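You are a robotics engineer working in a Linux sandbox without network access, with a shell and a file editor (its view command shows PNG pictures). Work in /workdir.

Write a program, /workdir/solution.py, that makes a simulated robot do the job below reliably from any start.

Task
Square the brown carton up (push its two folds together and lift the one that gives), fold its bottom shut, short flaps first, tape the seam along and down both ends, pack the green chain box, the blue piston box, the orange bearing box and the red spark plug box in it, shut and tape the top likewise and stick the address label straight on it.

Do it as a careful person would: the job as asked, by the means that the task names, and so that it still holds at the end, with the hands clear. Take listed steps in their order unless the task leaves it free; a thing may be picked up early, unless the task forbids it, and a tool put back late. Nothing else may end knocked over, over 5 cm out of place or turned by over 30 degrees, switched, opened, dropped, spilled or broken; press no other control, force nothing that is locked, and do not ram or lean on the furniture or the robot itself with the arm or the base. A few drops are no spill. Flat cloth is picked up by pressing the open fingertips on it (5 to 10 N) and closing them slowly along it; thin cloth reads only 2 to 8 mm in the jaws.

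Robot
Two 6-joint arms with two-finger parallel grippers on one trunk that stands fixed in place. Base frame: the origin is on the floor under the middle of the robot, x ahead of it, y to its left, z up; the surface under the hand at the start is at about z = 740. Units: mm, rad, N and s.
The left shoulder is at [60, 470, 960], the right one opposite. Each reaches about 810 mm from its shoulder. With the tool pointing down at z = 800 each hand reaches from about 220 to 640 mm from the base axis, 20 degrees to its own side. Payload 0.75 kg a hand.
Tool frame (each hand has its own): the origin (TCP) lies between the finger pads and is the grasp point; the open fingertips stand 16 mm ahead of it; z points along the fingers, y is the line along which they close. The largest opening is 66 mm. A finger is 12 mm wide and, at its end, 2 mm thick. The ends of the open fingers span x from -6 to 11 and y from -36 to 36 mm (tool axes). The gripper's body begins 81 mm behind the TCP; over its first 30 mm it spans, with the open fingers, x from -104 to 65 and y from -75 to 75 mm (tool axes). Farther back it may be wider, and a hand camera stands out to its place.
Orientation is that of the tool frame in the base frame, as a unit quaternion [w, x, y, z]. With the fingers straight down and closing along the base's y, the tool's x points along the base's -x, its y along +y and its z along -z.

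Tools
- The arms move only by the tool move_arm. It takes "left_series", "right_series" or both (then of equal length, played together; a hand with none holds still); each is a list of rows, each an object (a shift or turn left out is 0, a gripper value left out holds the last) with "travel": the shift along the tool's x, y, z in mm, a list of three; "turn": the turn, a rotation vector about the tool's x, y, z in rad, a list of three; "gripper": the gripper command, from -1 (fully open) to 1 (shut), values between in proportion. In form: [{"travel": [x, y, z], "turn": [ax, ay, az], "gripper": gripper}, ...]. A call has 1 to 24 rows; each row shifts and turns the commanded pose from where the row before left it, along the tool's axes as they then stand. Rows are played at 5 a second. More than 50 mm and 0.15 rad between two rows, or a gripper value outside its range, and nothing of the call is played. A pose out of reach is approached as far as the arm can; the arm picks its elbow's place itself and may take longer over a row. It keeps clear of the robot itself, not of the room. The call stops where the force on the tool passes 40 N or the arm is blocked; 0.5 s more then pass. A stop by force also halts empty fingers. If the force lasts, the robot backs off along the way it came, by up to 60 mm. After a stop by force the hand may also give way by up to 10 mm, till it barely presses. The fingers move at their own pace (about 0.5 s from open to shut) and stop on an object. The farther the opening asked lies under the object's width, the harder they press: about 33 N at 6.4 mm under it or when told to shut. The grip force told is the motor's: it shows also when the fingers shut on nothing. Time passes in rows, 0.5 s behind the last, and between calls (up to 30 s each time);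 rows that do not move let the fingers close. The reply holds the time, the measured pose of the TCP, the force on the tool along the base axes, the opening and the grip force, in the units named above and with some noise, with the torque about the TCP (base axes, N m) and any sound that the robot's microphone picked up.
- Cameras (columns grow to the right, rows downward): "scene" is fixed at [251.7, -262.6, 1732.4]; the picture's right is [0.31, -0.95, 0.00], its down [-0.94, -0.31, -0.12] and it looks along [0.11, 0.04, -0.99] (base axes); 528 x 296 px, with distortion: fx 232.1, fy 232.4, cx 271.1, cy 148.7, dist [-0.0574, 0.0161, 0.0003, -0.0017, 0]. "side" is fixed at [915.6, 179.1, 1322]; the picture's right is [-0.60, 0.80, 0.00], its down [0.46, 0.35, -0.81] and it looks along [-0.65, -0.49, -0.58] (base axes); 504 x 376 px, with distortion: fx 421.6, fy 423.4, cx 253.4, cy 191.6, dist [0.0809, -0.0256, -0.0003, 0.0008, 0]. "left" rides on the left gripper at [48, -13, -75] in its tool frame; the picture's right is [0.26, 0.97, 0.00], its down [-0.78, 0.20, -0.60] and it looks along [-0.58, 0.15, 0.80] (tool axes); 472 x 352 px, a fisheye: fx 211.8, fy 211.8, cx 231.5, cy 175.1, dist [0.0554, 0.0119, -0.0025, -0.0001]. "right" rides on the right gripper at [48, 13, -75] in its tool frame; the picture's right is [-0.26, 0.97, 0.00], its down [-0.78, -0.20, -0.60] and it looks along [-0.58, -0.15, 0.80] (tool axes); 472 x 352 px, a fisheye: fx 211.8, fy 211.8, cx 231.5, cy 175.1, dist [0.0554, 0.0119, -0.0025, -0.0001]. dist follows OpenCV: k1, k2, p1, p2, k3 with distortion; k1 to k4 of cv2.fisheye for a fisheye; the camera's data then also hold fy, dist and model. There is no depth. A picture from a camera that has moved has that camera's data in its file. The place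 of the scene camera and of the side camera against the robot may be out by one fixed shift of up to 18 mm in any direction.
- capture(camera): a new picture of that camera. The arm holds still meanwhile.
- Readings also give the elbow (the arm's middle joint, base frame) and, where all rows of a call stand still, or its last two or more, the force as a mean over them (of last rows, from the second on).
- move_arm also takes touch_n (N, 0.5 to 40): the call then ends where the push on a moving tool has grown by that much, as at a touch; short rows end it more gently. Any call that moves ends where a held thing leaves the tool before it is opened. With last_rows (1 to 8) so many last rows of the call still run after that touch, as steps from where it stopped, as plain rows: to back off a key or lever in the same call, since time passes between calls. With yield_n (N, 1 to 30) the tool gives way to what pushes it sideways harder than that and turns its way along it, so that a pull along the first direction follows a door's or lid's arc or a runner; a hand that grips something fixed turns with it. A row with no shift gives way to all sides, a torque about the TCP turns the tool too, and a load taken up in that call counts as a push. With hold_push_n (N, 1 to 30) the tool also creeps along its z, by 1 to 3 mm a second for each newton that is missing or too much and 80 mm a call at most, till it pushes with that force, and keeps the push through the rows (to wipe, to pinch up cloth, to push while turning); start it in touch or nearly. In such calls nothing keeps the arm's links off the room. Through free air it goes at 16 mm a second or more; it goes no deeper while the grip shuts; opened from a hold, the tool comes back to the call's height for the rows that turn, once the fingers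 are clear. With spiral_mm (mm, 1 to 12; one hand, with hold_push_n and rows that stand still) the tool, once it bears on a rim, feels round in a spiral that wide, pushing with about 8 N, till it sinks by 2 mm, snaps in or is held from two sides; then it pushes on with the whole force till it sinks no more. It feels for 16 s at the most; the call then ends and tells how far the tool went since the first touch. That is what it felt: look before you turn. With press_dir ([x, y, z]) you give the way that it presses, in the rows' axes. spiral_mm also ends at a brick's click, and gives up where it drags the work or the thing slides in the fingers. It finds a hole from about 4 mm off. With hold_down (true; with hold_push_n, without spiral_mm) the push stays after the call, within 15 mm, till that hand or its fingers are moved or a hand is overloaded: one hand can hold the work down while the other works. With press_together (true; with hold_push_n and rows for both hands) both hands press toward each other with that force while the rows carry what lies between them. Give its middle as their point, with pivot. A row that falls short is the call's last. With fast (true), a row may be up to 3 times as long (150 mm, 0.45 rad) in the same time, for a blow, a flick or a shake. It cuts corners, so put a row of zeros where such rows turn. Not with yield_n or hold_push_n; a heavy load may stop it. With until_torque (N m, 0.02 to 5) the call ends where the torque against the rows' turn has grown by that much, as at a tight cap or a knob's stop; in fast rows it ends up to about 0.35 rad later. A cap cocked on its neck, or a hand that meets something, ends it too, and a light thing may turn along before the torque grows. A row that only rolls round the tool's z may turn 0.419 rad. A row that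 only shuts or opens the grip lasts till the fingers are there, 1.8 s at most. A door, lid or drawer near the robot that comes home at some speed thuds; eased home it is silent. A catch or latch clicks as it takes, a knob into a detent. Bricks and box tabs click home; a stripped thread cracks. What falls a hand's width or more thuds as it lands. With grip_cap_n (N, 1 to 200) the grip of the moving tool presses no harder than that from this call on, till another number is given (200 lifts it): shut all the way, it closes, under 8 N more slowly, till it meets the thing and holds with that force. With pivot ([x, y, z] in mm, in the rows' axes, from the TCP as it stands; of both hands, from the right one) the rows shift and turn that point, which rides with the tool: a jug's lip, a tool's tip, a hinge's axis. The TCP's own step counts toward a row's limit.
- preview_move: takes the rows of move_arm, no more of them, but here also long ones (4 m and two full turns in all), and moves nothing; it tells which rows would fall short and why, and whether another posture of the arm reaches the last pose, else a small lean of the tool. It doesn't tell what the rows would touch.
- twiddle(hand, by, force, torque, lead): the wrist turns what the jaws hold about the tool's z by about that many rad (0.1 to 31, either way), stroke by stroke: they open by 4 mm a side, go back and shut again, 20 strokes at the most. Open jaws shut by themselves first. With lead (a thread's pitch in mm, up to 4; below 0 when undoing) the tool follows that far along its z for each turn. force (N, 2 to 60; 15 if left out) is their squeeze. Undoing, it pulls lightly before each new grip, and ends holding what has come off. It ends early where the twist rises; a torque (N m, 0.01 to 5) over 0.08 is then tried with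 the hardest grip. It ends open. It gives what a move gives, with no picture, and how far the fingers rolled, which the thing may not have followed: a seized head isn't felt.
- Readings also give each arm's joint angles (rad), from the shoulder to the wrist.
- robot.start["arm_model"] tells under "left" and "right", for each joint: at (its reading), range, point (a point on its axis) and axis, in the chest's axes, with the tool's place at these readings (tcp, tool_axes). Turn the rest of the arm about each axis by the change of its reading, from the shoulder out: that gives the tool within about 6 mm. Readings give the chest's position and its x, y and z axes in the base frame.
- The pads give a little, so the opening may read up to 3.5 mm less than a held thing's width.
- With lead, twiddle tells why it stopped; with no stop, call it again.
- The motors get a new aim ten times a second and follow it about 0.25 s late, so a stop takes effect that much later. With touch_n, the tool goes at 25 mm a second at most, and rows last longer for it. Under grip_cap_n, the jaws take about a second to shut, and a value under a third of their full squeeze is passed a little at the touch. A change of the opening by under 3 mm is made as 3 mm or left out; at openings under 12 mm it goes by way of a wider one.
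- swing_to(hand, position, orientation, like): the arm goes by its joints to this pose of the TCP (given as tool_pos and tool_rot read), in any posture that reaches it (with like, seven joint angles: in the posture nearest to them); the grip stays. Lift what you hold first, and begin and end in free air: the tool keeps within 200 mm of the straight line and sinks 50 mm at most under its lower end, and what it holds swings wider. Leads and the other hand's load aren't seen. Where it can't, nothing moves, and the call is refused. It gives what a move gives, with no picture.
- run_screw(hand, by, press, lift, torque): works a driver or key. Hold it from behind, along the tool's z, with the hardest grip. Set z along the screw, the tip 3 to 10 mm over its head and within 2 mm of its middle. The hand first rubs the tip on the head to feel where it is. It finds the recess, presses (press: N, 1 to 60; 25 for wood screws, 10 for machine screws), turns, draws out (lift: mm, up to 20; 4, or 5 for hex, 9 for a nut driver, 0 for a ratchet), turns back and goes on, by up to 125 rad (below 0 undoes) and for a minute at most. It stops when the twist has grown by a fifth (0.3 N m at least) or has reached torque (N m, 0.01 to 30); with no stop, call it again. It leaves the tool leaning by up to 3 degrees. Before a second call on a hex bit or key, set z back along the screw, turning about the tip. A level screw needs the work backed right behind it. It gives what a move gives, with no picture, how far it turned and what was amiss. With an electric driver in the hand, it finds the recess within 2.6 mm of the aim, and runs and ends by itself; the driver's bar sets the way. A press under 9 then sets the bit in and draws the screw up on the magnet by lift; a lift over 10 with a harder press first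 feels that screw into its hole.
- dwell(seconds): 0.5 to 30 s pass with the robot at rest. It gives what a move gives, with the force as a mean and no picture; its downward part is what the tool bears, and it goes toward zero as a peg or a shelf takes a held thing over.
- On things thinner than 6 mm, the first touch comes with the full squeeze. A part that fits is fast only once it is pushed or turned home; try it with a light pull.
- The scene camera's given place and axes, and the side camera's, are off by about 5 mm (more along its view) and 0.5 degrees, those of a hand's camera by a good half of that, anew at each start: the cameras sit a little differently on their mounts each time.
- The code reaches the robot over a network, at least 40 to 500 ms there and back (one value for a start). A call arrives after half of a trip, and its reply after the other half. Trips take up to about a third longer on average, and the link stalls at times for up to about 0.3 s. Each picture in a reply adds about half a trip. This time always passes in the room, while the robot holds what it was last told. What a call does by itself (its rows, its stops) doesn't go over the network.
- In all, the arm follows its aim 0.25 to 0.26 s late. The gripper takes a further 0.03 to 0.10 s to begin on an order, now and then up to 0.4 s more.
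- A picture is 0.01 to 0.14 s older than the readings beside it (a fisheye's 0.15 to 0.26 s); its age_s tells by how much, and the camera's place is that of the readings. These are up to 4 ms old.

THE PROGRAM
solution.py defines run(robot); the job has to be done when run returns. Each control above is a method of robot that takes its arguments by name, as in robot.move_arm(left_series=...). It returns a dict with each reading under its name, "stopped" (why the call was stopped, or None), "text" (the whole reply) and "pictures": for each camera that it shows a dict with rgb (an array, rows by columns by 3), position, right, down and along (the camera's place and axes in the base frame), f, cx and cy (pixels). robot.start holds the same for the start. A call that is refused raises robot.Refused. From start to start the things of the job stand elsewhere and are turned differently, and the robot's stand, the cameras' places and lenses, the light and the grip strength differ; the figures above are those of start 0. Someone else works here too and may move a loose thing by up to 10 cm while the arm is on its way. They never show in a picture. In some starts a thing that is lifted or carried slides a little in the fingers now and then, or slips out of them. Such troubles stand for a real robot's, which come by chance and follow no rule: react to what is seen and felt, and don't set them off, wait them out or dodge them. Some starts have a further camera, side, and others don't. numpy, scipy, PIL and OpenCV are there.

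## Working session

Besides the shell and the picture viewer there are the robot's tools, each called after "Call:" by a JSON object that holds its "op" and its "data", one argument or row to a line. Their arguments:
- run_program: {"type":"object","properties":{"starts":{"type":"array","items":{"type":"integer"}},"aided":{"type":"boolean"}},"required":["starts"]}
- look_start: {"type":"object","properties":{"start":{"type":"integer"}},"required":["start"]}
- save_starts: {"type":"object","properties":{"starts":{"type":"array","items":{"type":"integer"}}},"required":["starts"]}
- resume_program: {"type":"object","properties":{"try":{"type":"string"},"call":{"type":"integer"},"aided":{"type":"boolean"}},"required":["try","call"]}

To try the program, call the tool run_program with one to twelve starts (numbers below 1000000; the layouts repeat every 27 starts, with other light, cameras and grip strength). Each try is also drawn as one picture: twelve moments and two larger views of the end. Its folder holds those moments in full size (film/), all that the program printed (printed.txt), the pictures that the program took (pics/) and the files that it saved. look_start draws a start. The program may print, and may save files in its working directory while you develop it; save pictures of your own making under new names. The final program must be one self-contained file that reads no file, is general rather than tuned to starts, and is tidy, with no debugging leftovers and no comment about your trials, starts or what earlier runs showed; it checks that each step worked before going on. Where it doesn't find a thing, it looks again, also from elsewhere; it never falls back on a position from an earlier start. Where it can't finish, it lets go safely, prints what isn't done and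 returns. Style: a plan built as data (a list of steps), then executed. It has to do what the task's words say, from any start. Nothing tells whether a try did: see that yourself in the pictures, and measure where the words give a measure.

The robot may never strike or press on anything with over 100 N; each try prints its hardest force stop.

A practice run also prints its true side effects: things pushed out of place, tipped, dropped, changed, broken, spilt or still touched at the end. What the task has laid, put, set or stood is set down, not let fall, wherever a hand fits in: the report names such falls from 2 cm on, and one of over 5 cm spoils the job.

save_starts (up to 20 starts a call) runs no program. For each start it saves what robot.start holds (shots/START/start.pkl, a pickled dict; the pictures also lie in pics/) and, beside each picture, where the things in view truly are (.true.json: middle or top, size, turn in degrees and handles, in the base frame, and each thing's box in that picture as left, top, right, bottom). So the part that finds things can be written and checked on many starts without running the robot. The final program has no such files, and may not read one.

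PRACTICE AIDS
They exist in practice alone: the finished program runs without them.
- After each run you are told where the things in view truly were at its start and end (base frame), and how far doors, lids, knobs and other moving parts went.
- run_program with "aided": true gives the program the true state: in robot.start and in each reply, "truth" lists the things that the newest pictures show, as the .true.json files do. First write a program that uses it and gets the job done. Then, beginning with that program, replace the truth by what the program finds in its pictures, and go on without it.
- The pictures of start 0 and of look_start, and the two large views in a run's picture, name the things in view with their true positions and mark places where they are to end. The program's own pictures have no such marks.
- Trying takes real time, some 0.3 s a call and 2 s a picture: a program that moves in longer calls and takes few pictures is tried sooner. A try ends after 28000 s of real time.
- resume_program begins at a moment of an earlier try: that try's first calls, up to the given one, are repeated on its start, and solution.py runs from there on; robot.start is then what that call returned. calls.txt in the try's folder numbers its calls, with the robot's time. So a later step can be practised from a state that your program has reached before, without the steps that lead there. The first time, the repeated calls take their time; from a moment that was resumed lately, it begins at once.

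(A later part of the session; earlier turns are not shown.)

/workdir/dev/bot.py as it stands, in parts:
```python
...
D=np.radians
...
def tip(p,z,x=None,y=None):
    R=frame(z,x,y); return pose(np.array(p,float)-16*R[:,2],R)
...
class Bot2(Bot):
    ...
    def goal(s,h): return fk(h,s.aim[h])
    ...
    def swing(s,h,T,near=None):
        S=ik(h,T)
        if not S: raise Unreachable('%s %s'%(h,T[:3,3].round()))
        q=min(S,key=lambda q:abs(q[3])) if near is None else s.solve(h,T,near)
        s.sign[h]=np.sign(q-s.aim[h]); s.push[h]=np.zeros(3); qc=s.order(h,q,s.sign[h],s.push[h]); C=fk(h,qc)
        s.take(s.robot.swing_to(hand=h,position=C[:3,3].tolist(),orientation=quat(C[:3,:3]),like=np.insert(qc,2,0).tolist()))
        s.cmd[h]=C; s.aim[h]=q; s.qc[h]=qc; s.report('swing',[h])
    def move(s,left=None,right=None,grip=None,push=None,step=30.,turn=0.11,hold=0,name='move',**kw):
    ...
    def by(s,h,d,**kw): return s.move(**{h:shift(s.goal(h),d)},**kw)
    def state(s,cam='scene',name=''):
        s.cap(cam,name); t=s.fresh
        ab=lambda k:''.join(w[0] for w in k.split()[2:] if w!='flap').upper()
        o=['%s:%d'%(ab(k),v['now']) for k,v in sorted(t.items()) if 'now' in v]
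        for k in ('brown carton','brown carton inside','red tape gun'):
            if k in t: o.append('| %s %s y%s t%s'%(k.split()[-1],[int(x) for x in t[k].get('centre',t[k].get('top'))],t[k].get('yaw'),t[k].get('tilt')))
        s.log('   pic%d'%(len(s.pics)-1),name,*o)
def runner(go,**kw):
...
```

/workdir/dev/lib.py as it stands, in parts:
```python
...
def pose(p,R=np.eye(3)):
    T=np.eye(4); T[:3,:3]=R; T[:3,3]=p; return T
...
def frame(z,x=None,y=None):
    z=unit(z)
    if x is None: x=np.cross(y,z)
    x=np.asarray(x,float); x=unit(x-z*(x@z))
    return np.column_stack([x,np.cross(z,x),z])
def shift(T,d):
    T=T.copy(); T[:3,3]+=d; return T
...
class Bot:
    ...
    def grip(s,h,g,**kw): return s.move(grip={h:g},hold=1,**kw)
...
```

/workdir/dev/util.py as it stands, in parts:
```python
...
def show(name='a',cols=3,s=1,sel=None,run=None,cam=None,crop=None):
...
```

```bash
cd /workdir; dev/l 40
```

```text
/workdir/runs/012_start19
#19 34s/65 move R tip [ 409 -291  832] e[4 0 7] F[ -3 -14   1] w66.0 L tip [403  22 742] e[-2 -2  0] F[8 2 1] w66.0
   pic0  BB:0 BT:0 BW:140 FB:0 FT:0 LB:0 LT:0 LW:39 RT:0 | carton [402, -81, 742] y-90.0 t0 | inside [357, -81, 814] y-90.0 tNone
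#21 37s/74 move L tip [405  22 747] e[ 0 -1  4] F[1 5 8] w66.0 R tip [ 410 -255  862] e[ 5 -1  6] F[ 0 -7 -1] w65.7
   pic1  BB:0 BT:0 BW:119 FB:0 FT:0 LB:0 LT:0 LW:60 RT:0 | carton [403, -79, 744] y-91.0 t2 | inside [358, -81, 816] y-91.0 tNone
#23 41s/83 move R tip [ 409 -178  885] e[ 4  5 11] F[-5 -7  7] w65.4
   pic2  BB:0 BT:0 BW:86 FB:1 FT:0 LB:0 LT:0 LW:93 RT:0 | carton [403, -80, 746] y-91.0 t2 | inside [357, -82, 817] y-91.0 tNone
#25 43s/88 move L tip [405  22 746] e[0 0 3] F[-2  3  8] w66.0 R tip [ 412 -182  885] e[ 7  2 10] F[-2 -3  9] w66.0
   pic3  BB:0 BT:0 BW:87 FB:1 FT:0 LB:0 LT:0 LW:92 RT:0 | carton [403, -80, 745] y-91.0 t2 | inside [358, -82, 817] y-91.0 tNone
#27 47s/96 move R tip [ 406 -254  870] e[1 0 1] F[ 9  4 -3] w66.0
   pic4  BB:0 BT:0 BW:137 FB:1 FT:0 LB:0 LT:0 LW:43 RT:0 | carton [404, -79, 744] y-91.0 t1 | inside [359, -81, 816] y-91.0 tNone
   pic5  BB:0 BT:0 BW:137 FB:0 LB:0 LT:0 LW:43 RT:0 RW:43 | carton [404, -80, 744] y-91.0 t1 | inside [359, -81, 816] y-91.0 tNone
#31 56s/112 move L tip [406  25 771] e[1 0 0] F[ 2 -2  3] w66.0
#32 60s/116 move R tip [ 404 -173  862] e[-1 -1  0] F[2 1 4] w66.0
   pic6  BB:0 BT:0 BW:137 FB:0 LB:0 LT:0 LW:42 RT:0 RW:42 | carton [405, -80, 742] y-91.0 t0 | inside [360, -80, 813] y-91.0 tNone
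#34 62s/120 move R tip [ 402 -246  864] e[-3 -2  0] F[ 8  5 -2] w66.0
   pic7  BB:0 BT:0 BW:137 FB:0 LB:0 LT:0 LW:42 RT:0 RW:42 | carton [405, -80, 742] y-91.0 t0 | inside [360, -80, 813] y-91.0 tNone
#36 66s/125 move R tip [ 404 -148  860] e[-1 -1 -3] F[2 1 4] w66.0
   pic8  BB:0 BT:0 BW:137 FB:0 LB:0 LT:0 LW:42 RT:0 RW:42 | carton [405, -80, 742] y-91.0 t0 | inside [360, -80, 813] y-91.0 tNone
#38 69s/129 move R tip [ 405 -244  865] e[0 0 2] F[ 9  4 -4] w66.0
   pic9  BB:0 BT:0 BW:137 FB:0 LB:0 LT:0 LW:42 RT:0 RW:42 | carton [405, -80, 742] y-91.0 t0 | inside [360, -80, 813] y-91.0 tNone
#40 74s/135 move R tip [ 406 -123  863] e[1 1 1] F[-8 -5  2] w66.0
   pic10  BB:0 BT:0 BW:137 FB:0 LB:0 LT:0 LW:42 RT:0 RW:42 | carton [405, -80, 742] y-91.0 t0 | inside [360, -80, 813] y-91.0 tNone
#42 77s/140 move R tip [ 406 -246  865] e[ 0 -2  1] F[ 9  4 -2] w66.0
   pic11  BB:0 BT:0 BW:137 FB:0 LB:0 LT:0 LW:42 RT:0 RW:42 | carton [405, -80, 742] y-91.0 t0 | inside [360, -80, 813] y-91.0 tNone
   pic12  BB:0 BT:0 BW:137 FB:0 LB:0 LT:0 LW:42 RB:0 RT:0 | carton [405, -80, 742] y-91.0 t0 | inside [360, -80, 813] y-91.0 tNone
21:55:53
```

```bash
cd /workdir; cat > solution.py <<'E'
import sys; sys.path.insert(0,'/workdir/dev')
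from bot import *
def go(b):
    u=-Y; o=np.array([405,-80,740.])
    def corner(a,h,t,s):
        T=tip(o+u*a+Z*h,s*u*np.sin(t)-Z*np.cos(t),x=-s*u); return shift(T,4*T[:3,0])
    L=lambda a,h,t=D(18):corner(a,h,t,1)
    R=lambda a,h,t=D(20):corner(a,h,t,-1)
    b.move(left=L(-100,45,D(72)),right=R(100,120,D(40)),step=8,hold=1); b.state()
    for th in (110,125,140):
        b.move(right=[R(100+125*np.cos(D(th)),125*np.sin(D(th))-10,D(40))],left=L(-100+45/np.tan(D(th)),45,D(72)),step=10,hold=1); b.state()
        if th>120: b.state('side')
        b.move(right=R(155,105,D(40)),left=L(-100,45,D(72)),step=15); b.state()
    b.state('side')
run=runner(go,start=19,resume=('012_start19',25))
E
```

```text
(no output)
```

Call:
{"op": "resume_program", "data": {
  "try": "012_start19",
  "call": 25,
  "aided": true
}}

```text
start 19: the program ran to its end; ended at 72 s after 17 calls; force stops 0; side effects: carton left is still touched; carton right bottom is still touched; picture: runs/013_start19/film.png
truly, at the start (base frame, mm): brown carton middle [405.0, -80.0, 742.0], turned -90.0 degrees; green chain box middle [299.0, 87.0, 751.0], turned -84.0 degrees; brown carton inside top [360.0, -80.0, 813.0], turned -90.0 degrees; blue piston box middle [319.0, 219.0, 761.0], turned 156.0 degrees; orange bearing box middle [482.0, 279.0, 750.0], turned -90.0 degrees; red spark plug box middle [361.0, 304.0, 752.0], turned 171.0 degrees; address label middle [550.0, 220.0, 815.0], turned -90.0 degrees; brown carton left bottom flap middle [323.0, -50.0, 748.0], turned to 0.0 degrees (shut 90.0, open 0.0); brown carton front bottom flap middle [319.0, -80.0, 742.0], turned to 0.0 degrees (shut 90.0, open 0.0); brown carton left wall middle [405.0, -50.0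, 748.0], turned to 2.0 degrees (shut 90.0, open 0.0); brown carton back bottom flap middle [319.0, -220.0, 751.0], turned to 0.0 degrees (shut 90.0, open 0.0); brown carton left top flap middle [487.0, -50.0, 748.0], turned to 0.0 degrees (shut 90.0, open 0.0); brown carton back wall middle [405.0, -220.0, 751.0], turned to 178.0 degrees (shut 90.0, open 0.0); brown carton front top flap middle [491.0, -80.0, 742.0], turned to 0.0 degrees (shut 90.0, open 0.0); brown carton back top flap middle [491.0, -220.0, 751.0], turned to 0.0 degrees (shut 90.0, open 0.0); label feeder middle [576.0, 220.0, 777.0], turned -90.0 degrees
truly, at the end (base frame, mm): brown carton middle [413.0, -60.0, 742.0], turned -90.0 degrees; green chain box middle [304.0, 132.0, 751.0], turned -84.0 degrees; brown carton inside top [369.0, -60.0, 813.0], turned -90.0 degrees; blue piston box middle [319.0, 219.0, 761.0], turned 156.0 degrees; orange bearing box middle [482.0, 279.0, 750.0], turned -90.0 degrees; red spark plug box middle [361.0, 304.0, 752.0], turned 171.0 degrees; address label middle [550.0, 220.0, 815.0], turned -90.0 degrees; brown carton left wall middle [413.0, 1.0, 802.0], turned to 54.8 degrees (shut 90.0, open 0.0); brown carton right wall middle [414.0, -202.0, 800.0], turned to 54.8 degrees (shut 90.0, open 0.0); brown carton left bottom flap middle [331.0, 0.0, 801.0], turned to 1.4 degrees (shut 90.0, open 0.0); brown carton right bottom flap middle [332.0, -202.0, 800.0], turned to 0.3 degrees (shut 90.0, open 0.0); brown carton left top flap middle [496.0, 1.0, 802.0], turned to 0.0 degrees (shut 90.0, open 0.0); brown carton back wall middle [414.0, -141.0, 860.0], turned to 125.2 degrees (shut 90.0, open 0.0); brown carton right top flap middle [496.0, -202.0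, 800.0], turned to -0.0 degrees (shut 90.0, open 0.0); brown carton back bottom flap middle [327.0, -141.0, 860.0], turned to 0.0 degrees (shut 90.0, open 0.0); brown carton front bottom flap middle [327.0, -60.0, 742.0], turned to 0.9 degrees (shut 90.0, open 0.0)
truly, parts that move: brown carton left bottom flap turns from 90 (shut) to 0 (open) degrees: 0 at the start, 0 to 1.9 on the way, 1.4 at the end; brown carton front bottom flap turns from 90 (shut) to 0 (open) degrees: 0 at the start, 0 to 1 on the way, 0.9 at the end; brown carton left wall turns from 90 (shut) to 0 (open) degrees: 2 at the start, 2 to 109.6 on the way, 54.8 at the end; brown carton back bottom flap turns from 90 (shut) to 0 (open) degrees: 0 at the start, 0 to 0 on the way, 0 at the end; brown carton left top flap turns from 90 (shut) to 0 (open) degrees: 0 at the start, 0 to 0 on the way, 0 at the end; brown carton back wall turns from 90 (shut) to 0 (open) degrees: 178 at the start, 70.4 to 178 on the way, 125.2 at the end; brown carton front top flap turns from 90 (shut) to 0 (open) degrees: 0 at the start, 0 to 0.2 on the way, 0.2 at the end; brown carton back top flap turns from 90 (shut) to 0 (open) degrees: 0 at the start, 0 to 0 on the way, 0 at the end
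```

```bash
cd /workdir; dev/l 40; cd dev; python3 -c "
from util import *
show(cam=['side'])"
```

```text
/workdir/runs/013_start19
#26 45s/41 move L tip [406  25 777] e[ 1  4 -4] F[1 1 2] w66.0 R tip [ 412 -173  885] e[ 7  9 27] F[ 1  1 26] w66.0
   pic0  BB:0 BT:0 BW:82 LB:0 LT:0 LW:97 RB:0 RT:0 RW:97 | carton [403, -80, 748] y-91.0 t4 | inside [358, -84, 820] y-91.0 tNone
#28 48s/47 move L tip [405  41 775] e[ 0  3 -6] F[  8  -5 -11] w66.0 R tip [ 408 -144  847] e[ 3 -4  2] F[-7 -7  4] w66.0
   pic1  BB:0 BT:0 BW:70 LB:0 LT:0 LW:109 RB:0 RT:0 RW:109 | carton [403, -74, 742] y-90.0 t0 | inside [359, -74, 814] y-90.0 tNone
#30 51s/54 move L tip [405  21 781] e[ 0 -1  0] F[-7  7  6] w66.0 R tip [ 405 -238  844] e[0 0 1] F[ 9  3 -4] w66.0
   pic2  BB:0 BW:122 FB:0 LB:0 LT:0 LW:58 RB:0 RT:0 RW:58 | carton [404, -65, 742] y-90.0 t0 | inside [359, -65, 813] y-90.0 tNone
#32 56s/65 move L tip [410  59 778] e[ 5  7 -3] F[ 6 -2 -8] w66.0 R tip [ 413 -124  831] e[  7 -12   1] F[ -9 -13   5] w66.0
   pic3  BW:120 FB:0 FT:0 LB:1 LT:0 LW:59 RB:0 RT:0 RW:59 | carton [412, -31, 787] y-89.0 t27 | inside [367, 0, 851] y-89.0 tNone
   pic4  BW:120 FB:0 FT:0 LB:1 LT:0 LW:59 RB:0 RT:0 RW:59 | carton [412, -31, 787] y-89.0 t27 | inside [367, 1, 851] y-89.0 tNone
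#35 60s/76 move L tip [407  21 781] e[2 0 0] F[-6  6  5] w66.0 R tip [ 406 -238  842] e[ 1  0 -1] F[ 9  3 -5] w66.0
   pic5  BB:0 BW:123 FB:0 LB:1 LT:0 LW:56 RB:0 RT:0 RW:56 | carton [410, -61, 742] y-89.0 t0 | inside [365, -62, 813] y-89.0 tNone
#37 65s/88 move L tip [415  86 776] e[10 11 -5] F[ 6  4 -7] w66.0 R tip [ 422 -108  807] e[ 17 -20   0] F[ -9 -18   6] w66.0
   pic6  BW:117 FB:0 FT:0 LB:1 LT:0 LW:62 RB:0 RT:0 RW:62 | carton [423, -7, 774] y-89.0 t19 | inside [378, 15, 842] y-89.0 tNone
   pic7  BW:117 FB:0 FT:0 LB:1 LT:0 LW:62 RB:0 RT:0 RW:62 | carton [423, -7, 774] y-89.0 t19 | inside [378, 15, 842] y-89.0 tNone
#40 70s/101 move L tip [407  21 780] e[ 2  0 -1] F[-6  6  7] w66.0 R tip [ 405 -240  840] e[ 0 -1 -2] F[ 8  3 -4] w66.0
   pic8  BB:0 BW:125 FB:0 LB:1 LT:0 LW:54 RB:0 RT:0 RW:54 | carton [413, -60, 742] y-90.0 t0 | inside [369, -60, 813] y-90.0 tNone
   pic9  BB:0 BW:125 FB:0 LB:1 LT:0 LW:54 RB:0 RT:0 RW:54 | carton [413, -60, 742] y-90.0 t0 | inside [369, -60, 813] y-90.0 tNone
22:00:45
```

View /workdir/v/a.png

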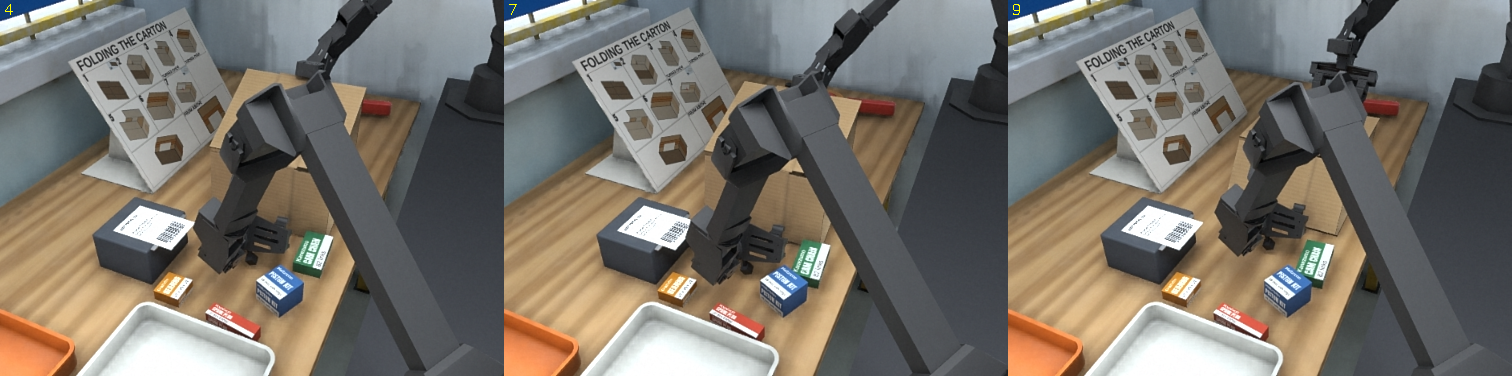

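```bash
cd /workdir
cat > solution.py <<'E'
import sys; sys.path.insert(0,'/workdir/dev')
from bot import *
def go(b):
    u=-Y; v=X; o=np.array([405,-80,740.])
    def V(th,back=0):
        th=D(th); C=o+u*(102+140*np.cos(th))+Z*(6+140*np.sin(th)); d=-u*np.cos(th/2)-Z*np.sin(th/2)
        return tip(C+d*(33/np.tan(th/2)-back),d,x=-X)
    b.by('right',Z*40+u*30)
    b.swing('right',V(50,110))
    b.move(right=[V(50,20),V(60),V(75),V(90)],step=10,hold=1); b.state(); b.state('side')
    b.move(push={'right':-Z*10},hold=1); b.state()
    b.by('left',Z*200-u*120); b.state()
    b.move(right=[V(100),V(110),V(120)],step=10,hold=1); b.state()
    b.move(right=[V(130),V(141)],step=10,hold=1); b.state(); b.state('side')
    b.move(right=[V(130),V(115),V(100),V(90,10),V(90,60)],push={'right':Z*0},step=10,hold=1); b.state(); b.state('side')
run=runner(go,start=19,resume=('012_start19',27))
E
```

```text
(no output)
```

Call:
{"op": "resume_program", "data": {
  "try": "012_start19",
  "call": 27,
  "aided": true
}}

```text
start 19: the program ran to its end; ended at 76 s after 17 calls; force stops 0; side effects: none; picture: runs/014_start19/film.png
truly, at the start (base frame, mm): brown carton middle [405.0, -80.0, 742.0], turned -90.0 degrees; green chain box middle [299.0, 87.0, 751.0], turned -84.0 degrees; brown carton inside top [360.0, -80.0, 813.0], turned -90.0 degrees; blue piston box middle [319.0, 219.0, 761.0], turned 156.0 degrees; orange bearing box middle [482.0, 279.0, 750.0], turned -90.0 degrees; red spark plug box middle [361.0, 304.0, 752.0], turned 171.0 degrees; address label middle [550.0, 220.0, 815.0], turned -90.0 degrees; brown carton left bottom flap middle [323.0, -50.0, 748.0], turned to 0.0 degrees (shut 90.0, open 0.0); brown carton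 front bottom flap middle [319.0, -80.0, 742.0], turned to 0.0 degrees (shut 90.0, open 0.0); brown carton left wall middle [405.0, -50.0, 748.0], turned to 2.0 degrees (shut 90.0, open 0.0); brown carton back bottom flap middle [319.0, -220.0, 751.0], turned to 0.0 degrees (shut 90.0, open 0.0); brown carton left top flap middle [487.0, -50.0, 748.0], turned to 0.0 degrees (shut 90.0, open 0.0); brown carton back wall middle [405.0, -220.0, 751.0], turned to 178.0 degrees (shut 90.0, open 0.0); brown carton front top flap middle [491.0, -80.0, 742.0], turned to 0.0 degrees (shut 90.0, open 0.0); brown carton back top flap middle [491.0, -220.0, 751.0], turned to 0.0 degrees (shut 90.0, open 0.0); label feeder middle [576.0, 220.0, 777.0], turned -90.0 degrees
truly, at the end (base frame, mm): brown carton middle [453.0, 86.0, 742.0], turned -102.0 degrees; green chain box middle [297.0, 99.0, 751.0], turned -89.0 degrees; brown carton inside top [410.0, 95.0, 813.0], turned -102.0 degrees; blue piston box middle [323.0, 226.0, 761.0], turned 167.0 degrees; orange bearing box middle [482.0, 279.0, 750.0], turned -90.0 degrees; red spark plug box middle [361.0, 304.0, 752.0], turned 171.0 degrees; address label middle [553.0, 232.0, 815.0], turned -95.0 degrees; brown carton left bottom flap middle [383.0, 150.0, 791.0], turned to 0.1 degrees (shut 90.0, open 0.0); brown carton left wall middle [463.0, 134.0, 791.0], turned to 40.8 degrees (shut 90.0, open 0.0); brown carton right wall middle [422.0, -65.0, 788.0], turned to 40.8 degrees (shut 90.0, open 0.0); brown carton back bottom flap middle [347.0, 0.0, 837.0], turned to 0.1 degrees (shut 90.0, open 0.0); brown carton right top flap middle [503.0, -81.0, 788.0], turned to 0.4 degrees (shut 90.0, open 0.0); brown carton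 back wall middle [432.0, -17.0, 837.0], turned to 139.2 degrees (shut 90.0, open 0.0); brown carton right bottom flap middle [341.0, -48.0, 788.0], turned to -0.0 degrees (shut 90.0, open 0.0); brown carton left top flap middle [544.0, 117.0, 791.0], turned to 0.8 degrees (shut 90.0, open 0.0); brown carton back top flap middle [516.0, -35.0, 837.0], turned to 0.1 degrees (shut 90.0, open 0.0)
truly, parts that move: brown carton left bottom flap turns from 90 (shut) to 0 (open) degrees: 0 at the start, 0 to 0.6 on the way, 0.1 at the end; brown carton front bottom flap turns from 90 (shut) to 0 (open) degrees: 0 at the start, 0 to 1 on the way, 0.1 at the end; brown carton left wall turns from 90 (shut) to 0 (open) degrees: 2 at the start, 2 to 92.5 on the way, 40.8 at the end; brown carton back bottom flap turns from 90 (shut) to 0 (open) degrees: 0 at the start, 0 to 0.1 on the way, 0.1 at the end; brown carton left top flap turns from 90 (shut) to 0 (open) degrees: 0 at the start, -0.2 to 0.8 on the way, 0.8 at the end; brown carton back wall turns from 90 (shut) to 0 (open) degrees: 178 at the start, 87.5 to 178 on the way, 139.2 at the end; brown carton front top flap turns from 90 (shut) to 0 (open) degrees: 0 at the start, 0 to 0 on the way, 0 at the end; brown carton back top flap turns from 90 (shut) to 0 (open) degrees: 0 at the start, 0 to 0.1 on the way, 0.1 at the end
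```

```bash
cd /workdir; dev/l 40; cd dev; python3 -c "
from util import *
show(cam=['side'])"
```

```text
/workdir/runs/014_start19
#28 48s/15 move R tip [ 405 -284  910] e[0 0 1] F[-1  0 -6] w66.0
#29 50s/20 swing R tip [ 404 -308  868] e[-1  0 -2] F[1 0 3] w66.0
#30 55s/30 move R tip [ 436 -186  885] e[ 30 -28  22] F[ -5 -22  12] w66.3
   pic0  BB:0 BT:0 BW:118 FB:0 LB:0 LT:0 LW:62 RB:0 RT:0 RW:62 | carton [414, -80, 765] y-85.0 t10
   pic1  BB:0 BT:0 BW:118 FB:0 LB:0 LT:0 LW:62 RB:0 RT:0 RW:62 | carton [414, -80, 765] y-85.0 t10
#33 58s/39 move R tip [ 436 -187  882] e[ 30 -28  19] F[ -2 -22  19] w66.3
   pic2  BB:0 BT:0 BW:116 FB:0 LB:0 LT:0 LW:63 RB:0 RT:0 RW:63 | carton [414, -80, 763] y-85.0 t9
#35 61s/47 move L tip [406 143 947] e[1 0 4] F[ 6 -3 -4] w66.0 heard: thud
   pic3  BB:0 BT:0 BW:137 LB:0 LT:0 LW:42 RB:0 RT:0 RW:42 | carton [405, 13, 754] y-93.0 t7 | inside [369, 16, 831] y-93.0 tNone
#37 65s/56 move R tip [ 402 -107  839] e[ -3  -5 -11] F[-7 -7  1] w66.0
   pic4  BB:0 BT:0 BW:137 LB:0 LT:0 LW:42 RB:0 RT:0 RW:42 | carton [417, 62, 756] y-96.0 t6 | inside [379, 63, 831] y-96.0 tNone
#39 68s/64 move R tip [419 -93 813] e[ 14 -24 -10] F[-10 -20  10] w66.0
   pic5  BB:0 BT:0 BW:149 FB:0 LB:0 LW:30 RB:0 RT:0 RW:30 | carton [456, 86, 744] y-100.0 t1 | inside [412, 95, 815] y-100.0 tNone
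   pic6  BB:0 BT:0 BW:149 FB:0 LB:0 LW:30 RB:0 RT:0 RW:30 | carton [456, 86, 744] y-100.0 t1 | inside [412, 95, 815] y-100.0 tNone
#42 74s/78 move R tip [ 404 -201  904] e[-1  0 -1] F[ 8  4 -4] w66.0
   pic7  BB:0 BT:0 BW:139 LB:0 LT:0 LW:40 RB:0 RT:0 RW:40 | carton [453, 86, 742] y-102.0 t0 | inside [410, 95, 813] y-102.0 tNone
   pic8  BB:0 BT:0 BW:139 LB:0 LT:0 LW:40 RB:0 RT:0 RW:40 | carton [453, 86, 742] y-102.0 t0 | inside [410, 95, 813] y-102.0 tNone
22:04:34
```

View /workdir/v/a.png

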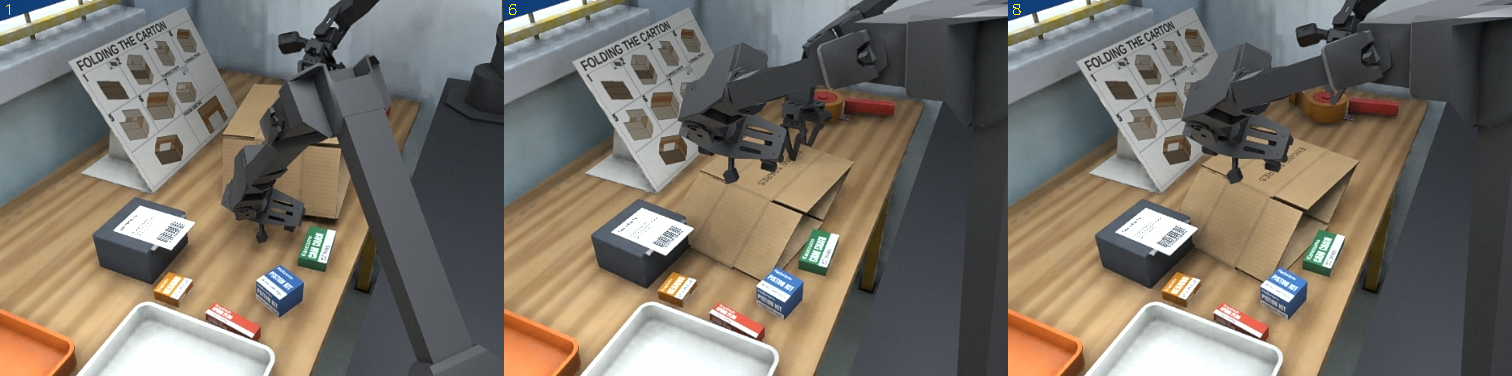

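```bash
cd /workdir
cat > solution.py <<'E'
import sys; sys.path.insert(0,'/workdir/dev')
from bot import *
def go(b):
    u=-Y; v=X; o=np.array([404,-79,740.])
    b.move(left=shift(b.goal('left'),Z*200-u*40),right=shift(b.goal('right'),Z*120+u*100))
    hinge=o+u*45-v*51+Z*98
    def P(hinge,e,back=0*Z,lean=0):
        d=v*np.cos(D(e))-Z*np.sin(D(e)); n=np.cross(u,d)
        R=frame(d,x=u); R=rot(n,D(lean))@R
        return pose(hinge-d*40+back,R)
    T=P(hinge,35,-v*50-Z*6); b.log([ik('left',T)])
    b.swing('left',shift(T,Z*60)); b.move(left=T); b.cap('left')
    b.move(left=P(hinge,35,-Z*6),step=15); b.state('side')
    b.grip('left',1); b.state('side')
    far=o+u*45+v*120
    def H(a):
        R=rot(u,-D(a)); return far+R@(hinge-far)
    b.move(left=[P(H(a)+Z*15-v*a*1.4,e) for a,e in ((15,40),(30,50),(45,60))],step=20); b.state('side')
    b.move(left=[P(H(a)+Z*15-v*a*1.6,e) for a,e in ((60,70),(75,80),(90,90))],step=20); b.state('side')
    b.by('left',-Z*15,step=8); b.state('side'); b.cap('left')
run=runner(go,start=19,resume=('012_start19',27))
E
cat > dev/s <<'E'
#!/bin/bash
# s [nlines] [show args]
/workdir/dev/l ${1:-40}; cd /workdir/dev; python3 -c "
from util import *
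show(${2:-cam=['side']})"
E
chmod +x dev/s
```

```text
(no output)
```

Call:
{"op": "resume_program", "data": {
  "try": "012_start19",
  "call": 27,
  "aided": true
}}

```text
start 19: the program ran to its end; ended at 55 s after 4 calls; force stops 0; side effects: none; picture: runs/015_start19/film.png
truly, at the start (base frame, mm): brown carton middle [405.0, -80.0, 742.0], turned -90.0 degrees; green chain box middle [299.0, 87.0, 751.0], turned -84.0 degrees; brown carton inside top [360.0, -80.0, 813.0], turned -90.0 degrees; blue piston box middle [319.0, 219.0, 761.0], turned 156.0 degrees; orange bearing box middle [482.0, 279.0, 750.0], turned -90.0 degrees; red spark plug box middle [361.0, 304.0, 752.0], turned 171.0 degrees; address label middle [550.0, 220.0, 815.0], turned -90.0 degrees; brown carton left bottom flap middle [323.0, -50.0, 748.0], turned to 0.0 degrees (shut 90.0, open 0.0); brown carton front bottom flap middle [319.0, -80.0, 742.0], turned to 0.0 degrees (shut 90.0, open 0.0); brown carton left wall middle [405.0, -50.0, 748.0], turned to 2.0 degrees (shut 90.0, open 0.0); brown carton back bottom flap middle [319.0, -220.0, 751.0], turned to 0.0 degrees (shut 90.0, open 0.0); brown carton left top flap middle [487.0, -50.0, 748.0], turned to 0.0 degrees (shut 90.0, open 0.0); brown carton back wall middle [405.0, -220.0, 751.0], turned to 178.0 degrees (shut 90.0, open 0.0); brown carton front top flap middle [491.0, -80.0, 742.0], turned to 0.0 degrees (shut 90.0, open 0.0); brown carton back top flap middle [491.0, -220.0, 751.0], turned to 0.0 degrees (shut 90.0, open 0.0); label feeder middle [576.0, 220.0, 777.0], turned -90.0 degrees
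truly, at the end (base frame, mm): brown carton middle [403.0, -80.0, 742.0], turned -90.0 degrees; green chain box middle [299.0, 87.0, 751.0], turned -84.0 degrees; brown carton inside top [359.0, -79.0, 813.0], turned -90.0 degrees; blue piston box middle [319.0, 219.0, 761.0], turned 156.0 degrees; orange bearing box middle [482.0, 279.0, 750.0], turned -90.0 degrees; red spark plug box middle [361.0, 304.0, 752.0], turned 171.0 degrees; address label middle [550.0, 220.0, 815.0], turned -90.0 degrees; brown carton back bottom flap middle [316.0, -182.0, 840.0], turned to 0.0 degrees (shut 90.0, open 0.0); brown carton left bottom flap middle [321.0, -29.0, 793.0], turned to 0.0 degrees (shut 90.0, open 0.0); brown carton front bottom flap middle [317.0, -79.0, 742.0], turned to 0.9 degrees (shut 90.0, open 0.0); brown carton right bottom flap middle [320.0, -232.0, 790.0], turned to 0.0 degrees (shut 90.0, open 0.0); brown carton back wall middle [403.0, -183.0, 840.0], turned to 137.4 degrees (shut 90.0, open 0.0); brown carton left wall middle [403.0, -30.0, 793.0], turned to 42.6 degrees (shut 90.0, open 0.0); brown carton right wall middle [402.0, -233.0, 790.0], turned to 42.6 degrees (shut 90.0, open 0.0); brown carton back top flap middle [489.0, -183.0, 840.0], turned to 0.0 degrees (shut 90.0, open 0.0); brown carton left top flap middle [486.0, -30.0, 793.0], turned to 0.0 degrees (shut 90.0, open 0.0)
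truly, parts that move: brown carton left bottom flap turns from 90 (shut) to 0 (open) degrees: 0 at the start, 0 to 0 on the way, 0 at the end; brown carton front bottom flap turns from 90 (shut) to 0 (open) degrees: 0 at the start, 0 to 1 on the way, 0.9 at the end; brown carton left wall turns from 90 (shut) to 0 (open) degrees: 2 at the start, 2 to 92.5 on the way, 42.6 at the end; brown carton back bottom flap turns from 90 (shut) to 0 (open) degrees: 0 at the start, 0 to 0 on the way, 0 at the end; brown carton left top flap turns from 90 (shut) to 0 (open) degrees: 0 at the start, 0 to 0 on the way, 0 at the end; brown carton back wall turns from 90 (shut) to 0 (open) degrees: 178 at the start, 87.5 to 178 on the way, 137.4 at the end; brown carton front top flap turns from 90 (shut) to 0 (open) degrees: 0 at the start, 0 to 0 on the way, 0 at the end; brown carton back top flap turns from 90 (shut) to 0 (open) degrees: 0 at the start, 0 to 0 on the way, 0 at the end
```

```bash
cd /workdir; dev/s 40 "cols=4,s=0.75"
```

```text
/workdir/runs/015_start19
#28 49s/15 move L tip [409  61 944] e[ 4 -2  1] F[ 0  1 -7] w66.0 R tip [ 404 -354  991] e[-1  0  3] F[-1  1 -6] w66.0
[[array([ 1.49283428,  1.17657997,  0.56223651, -0.97403947,  1.41130169,
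       -3.04731364]), array([ 1.49283428,  1.17657997,  0.56223651,  2.16755318, -1.41130169,
        0.09427901])]]
#29 53s/20 swing L tip [ 282 -125  908] e[-2 -1  2] F[-1 14  1] w66.0
#30 54s/23 move L tip [ 282 -124  846] e[-1  0  0] F[ 0 -2  4] w66.0
:
  File "/workdir/dev/bot.py", line 99, in run
    try: go(b)
         ~~^^^
  File "solution.py", line 13, in go
    b.move(left=P(hinge,35,-Z*6),step=15); b.state('side')
    ~~~~~~^^^^^^^^^^^^^^^^^^^^^^^^^^^^^^^
  File "/workdir/dev/bot.py", line 71, in move
    q2=s.solve(h,T,q); sg=np.clip(sg+(q2-q)/0.002,-1,1); q=q2; qc=s.order(h,q,sg,s.push[h]); P[h].append((q,sg,qc,fk(h,qc)))
  File "/workdir/dev/bot.py", line 38, in solve
    if not S: raise Unreachable('%s %s'%(h,T[:3,3].round()))
              ^^^^^^^^^^^^^^^^^^^^^^^^^^^^^^^^^^^^^^^^^^^^^^
bot.Unreachable: left [ 320. -124.  855.]

22:07:36
```

View /workdir/v/a.png

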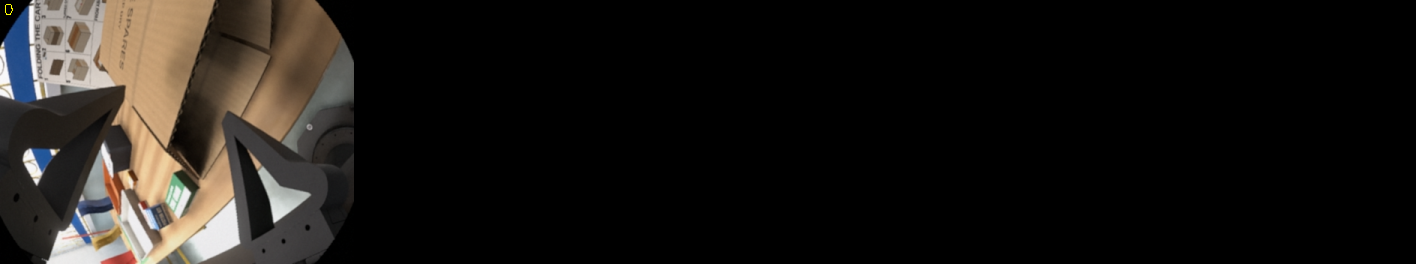

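```bash
cd /workdir; cat > solution.py <<'E'
import sys; sys.path.insert(0,'/workdir/dev')
from bot import *
def go(b):
    u=-Y; v=X; o=np.array([404,-79,740.])
    b.move(left=shift(b.goal('left'),Z*200-u*120),right=shift(b.goal('right'),Z*120+u*20))
    hinge=o+u*110-v*51+Z*98
    def P(hinge,e,back=0*Z,lean=0):
        d=v*np.cos(D(e))-Z*np.sin(D(e)); n=np.cross(u,d)
        R=frame(d,x=-u); R=rot(n,D(lean))@R
        return pose(hinge-d*40+back,R)
    T=P(hinge,35,-v*50-Z*6); b.log([ik('right',T)])
    b.swing('right',shift(T,Z*60)); b.move(right=T); b.cap('right')
    b.move(right=P(hinge,35,-Z*6),step=15); b.state('side')
    b.grip('right',1); b.state('side')
    far=o+u*110+v*120
    def H(a):
        R=rot(u,D(a)); return far+R@(hinge-far)
    b.log(H(90))
    b.move(right=[P(H(a)+Z*15-v*a*1.4,e) for a,e in ((15,40),(30,50),(45,60))],step=20); b.state('side')
    b.move(right=[P(H(a)+Z*15-v*a*1.8,e) for a,e in ((60,70),(75,80),(90,90))],step=20); b.state('side')
    b.by('right',-Z*15,step=8); b.state('side'); b.cap('right')
run=runner(go,start=19,resume=('012_start19',27))
E
cd dev; python3 -c "
from bot import *
u=-Y;v=X;o=np.array([404,-79,740.]);hinge=o+u*110-v*51+Z*98;far=o+u*110+v*120
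print(far+rot(u,D(90))@(hinge-far),far+rot(u,-D(90))@(hinge-far))"
```

```text
[ 426. -189.  569.] [ 622. -189.  911.]
```

```bash
cd /workdir; sed -i 's/R=rot(u,D(a))/R=rot(u,-D(a))/; s/v\*a\*1.8/v*a*2.0/; s/v\*a\*1.4/v*a*1.8/' solution.py
```

```text
(no output)
```

Call:
{"op": "resume_program", "data": {
  "try": "012_start19",
  "call": 27,
  "aided": true
}}

```text
start 19: the program ran to its end; ended at 68 s after 15 calls; force stops 0; side effects: carton back bottom is still touched; picture: runs/016_start19/film.png
truly, at the start (base frame, mm): brown carton middle [405.0, -80.0, 742.0], turned -90.0 degrees; green chain box middle [299.0, 87.0, 751.0], turned -84.0 degrees; brown carton inside top [360.0, -80.0, 813.0], turned -90.0 degrees; blue piston box middle [319.0, 219.0, 761.0], turned 156.0 degrees; orange bearing box middle [482.0, 279.0, 750.0], turned -90.0 degrees; red spark plug box middle [361.0, 304.0, 752.0], turned 171.0 degrees; address label middle [550.0, 220.0, 815.0], turned -90.0 degrees; brown carton left bottom flap middle [323.0, -50.0, 748.0], turned to 0.0 degrees (shut 90.0, open 0.0); brown carton front bottom flap middle [319.0, -80.0, 742.0], turned to 0.0 degrees (shut 90.0, open 0.0); brown carton left wall middle [405.0, -50.0, 748.0], turned to 2.0 degrees (shut 90.0, open 0.0); brown carton back bottom flap middle [319.0, -220.0, 751.0], turned to 0.0 degrees (shut 90.0, open 0.0); brown carton left top flap middle [487.0, -50.0, 748.0], turned to 0.0 degrees (shut 90.0, open 0.0); brown carton back wall middle [405.0, -220.0, 751.0], turned to 178.0 degrees (shut 90.0, open 0.0); brown carton front top flap middle [491.0, -80.0, 742.0], turned to 0.0 degrees (shut 90.0, open 0.0); brown carton back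 top flap middle [491.0, -220.0, 751.0], turned to 0.0 degrees (shut 90.0, open 0.0); label feeder middle [576.0, 220.0, 777.0], turned -90.0 degrees
truly, at the end (base frame, mm): brown carton middle [379.0, -58.0, 815.0], turned -90.0 degrees; green chain box middle [299.0, 87.0, 751.0], turned -84.0 degrees; brown carton inside top [388.0, -59.0, 899.0], turned -90.0 degrees; blue piston box middle [319.0, 219.0, 761.0], turned 156.0 degrees; orange bearing box middle [482.0, 279.0, 750.0], turned -90.0 degrees; red spark plug box middle [361.0, 304.0, 752.0], turned 171.0 degrees; address label middle [550.0, 220.0, 815.0], turned -90.0 degrees; brown carton back bottom flap middle [357.0, -182.0, 925.0], turned to -7.9 degrees (shut 90.0, open 0.0); brown carton right bottom flap middle [334.0, -221.0, 890.0], turned to 0.0 degrees (shut 90.0, open 0.0); brown carton back wall middle [422.0, -182.0, 868.0], turned to 151.6 degrees (shut 90.0, open 0.0); brown carton right wall middle [399.0, -221.0, 839.0], turned to 28.4 degrees (shut 90.0, open 0.0); brown carton front bottom flap middle [311.0, -58.0, 868.0], turned to 0.9 degrees (shut 90.0, open 0.0); brown carton left bottom flap middle [337.0, -19.0, 895.0], turned to 0.0 degrees (shut 90.0, open 0.0); brown carton back top flap middle [489.0, -181.0, 815.0], turned to 0.0 degrees (shut 90.0, open 0.0); brown carton left wall middle [402.0, -19.0, 844.0], turned to 28.4 degrees (shut 90.0, open 0.0); brown carton front top flap middle [448.0, -57.0, 763.0], turned to 3.1 degrees (shut 90.0, open 0.0)
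truly, parts that move: brown carton left bottom flap turns from 90 (shut) to 0 (open) degrees: 0 at the start, 0 to 0 on the way, 0 at the end; brown carton front bottom flap turns from 90 (shut) to 0 (open) degrees: 0 at the start, 0 to 1 on the way, 0.9 at the end; brown carton left wall turns from 90 (shut) to 0 (open) degrees: 2 at the start, 2 to 92.5 on the way, 28.4 at the end; brown carton back bottom flap turns from 90 (shut) to 0 (open) degrees: 0 at the start, -15.1 to 0 on the way, -7.9 at the end; brown carton left top flap turns from 90 (shut) to 0 (open) degrees: 0 at the start, 0 to 0 on the way, 0 at the end; brown carton back wall turns from 90 (shut) to 0 (open) degrees: 178 at the start, 87.5 to 178 on the way, 151.6 at the end; brown carton front top flap turns from 90 (shut) to 0 (open) degrees: 0 at the start, 0 to 3.1 on the way, 3.1 at the end; brown carton back top flap turns from 90 (shut) to 0 (open) degrees: 0 at the start, 0 to 0 on the way, 0 at the end
```

```bash
cd /workdir; dev/s 40 "cols=4,s=0.75"
```

```text
/workdir/runs/016_start19
#28 49s/12 move L tip [409 141 944] e[ 4 -2  0] F[ 1  0 -6] w66.0 R tip [ 404 -274  991] e[-1  0  2] F[-1  0 -6] w66.0
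[[array([ 1.4071363 ,  0.27663794,  2.3599249 , -1.37450598,  0.96848823,
       -2.18867738]), array([ 1.4071363 ,  0.27663794,  2.3599249 ,  1.76708667, -0.96848823,
        0.95291527])]]
#29 52s/15 swing R tip [ 283 -189  903] e[ 0  0 -2] F[1 1 4] w66.0
#30 54s/17 move R tip [ 282 -189  847] e[-1  0  1] F[2 2 4] w66.0 right hand out of reach, approached as far as the arm can: row 2 (row 2: the arm would meet the robot's body; short by 4.0 mm and 0.0 rad)
#32 56s/21 move R tip [ 335 -187  849] e[1 2 3] F[-4 -4  4] w66.0
   pic1  BB:0 BT:0 BW:137 FB:0 LB:0 LW:42 RB:0 RT:0 RW:42 | carton [404, -79, 742] y-90.0 t0 | inside [359, -79, 814] y-90.0 tNone
#34 59s/26 move R tip [ 336 -187  849] e[3 2 4] F[-2 -4  3] w3.3
   pic2  BB:-15 BT:0 BW:158 FB:0 LB:0 LW:21 RB:0 RT:1 RW:21 | carton [401, -52, 767] y-91.0 t14 | inside [374, -52, 847] y-91.0 tNone
[ 622. -189.  911.]
#36 62s/34 move R tip [ 350 -188  936] e[-32   1 -32] F[-1  0 -7] w2.7 right hand out of reach, approached as far as the arm can: row 7 (row 7: joint 6 at its end (1 is at the shoulder); short by 16.0 mm and 0.07 rad)
   pic3  BB:-8 BT:0 BW:145 FB:0 LB:0 LW:34 RB:0 RT:1 RW:34 | carton [362, -67, 813] y-90.0 t37 | inside [370, -67, 897] y-90.0 tNone
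#38 64s/37 move R tip [ 350 -187  936] e[-103    1  -18] F[ 0  0 -6] w2.7 right hand out of reach, approached as far as the arm can: row 1 (row 1: joint 6 at its end (1 is at the shoulder); short by 12.0 mm and 0.087 rad
   pic4  BB:-8 BT:0 BW:145 FB:0 LB:0 LW:34 RB:0 RT:1 RW:34 | carton [361, -67, 813] y-90.0 t38 | inside [370, -67, 897] y-90.0 tNone
#40 66s/43 move R tip [ 361 -188  926] e[-92   1 -13] F[-4 -3  4] w2.7
   pic5  BB:-7 BT:0 BW:151 FB:0 LB:0 LW:28 RB:0 RT:1 RW:28 | carton [378, -58, 815] y-90.0 t38 | inside [388, -59, 899] y-90.0 tNone
22:10:35
```

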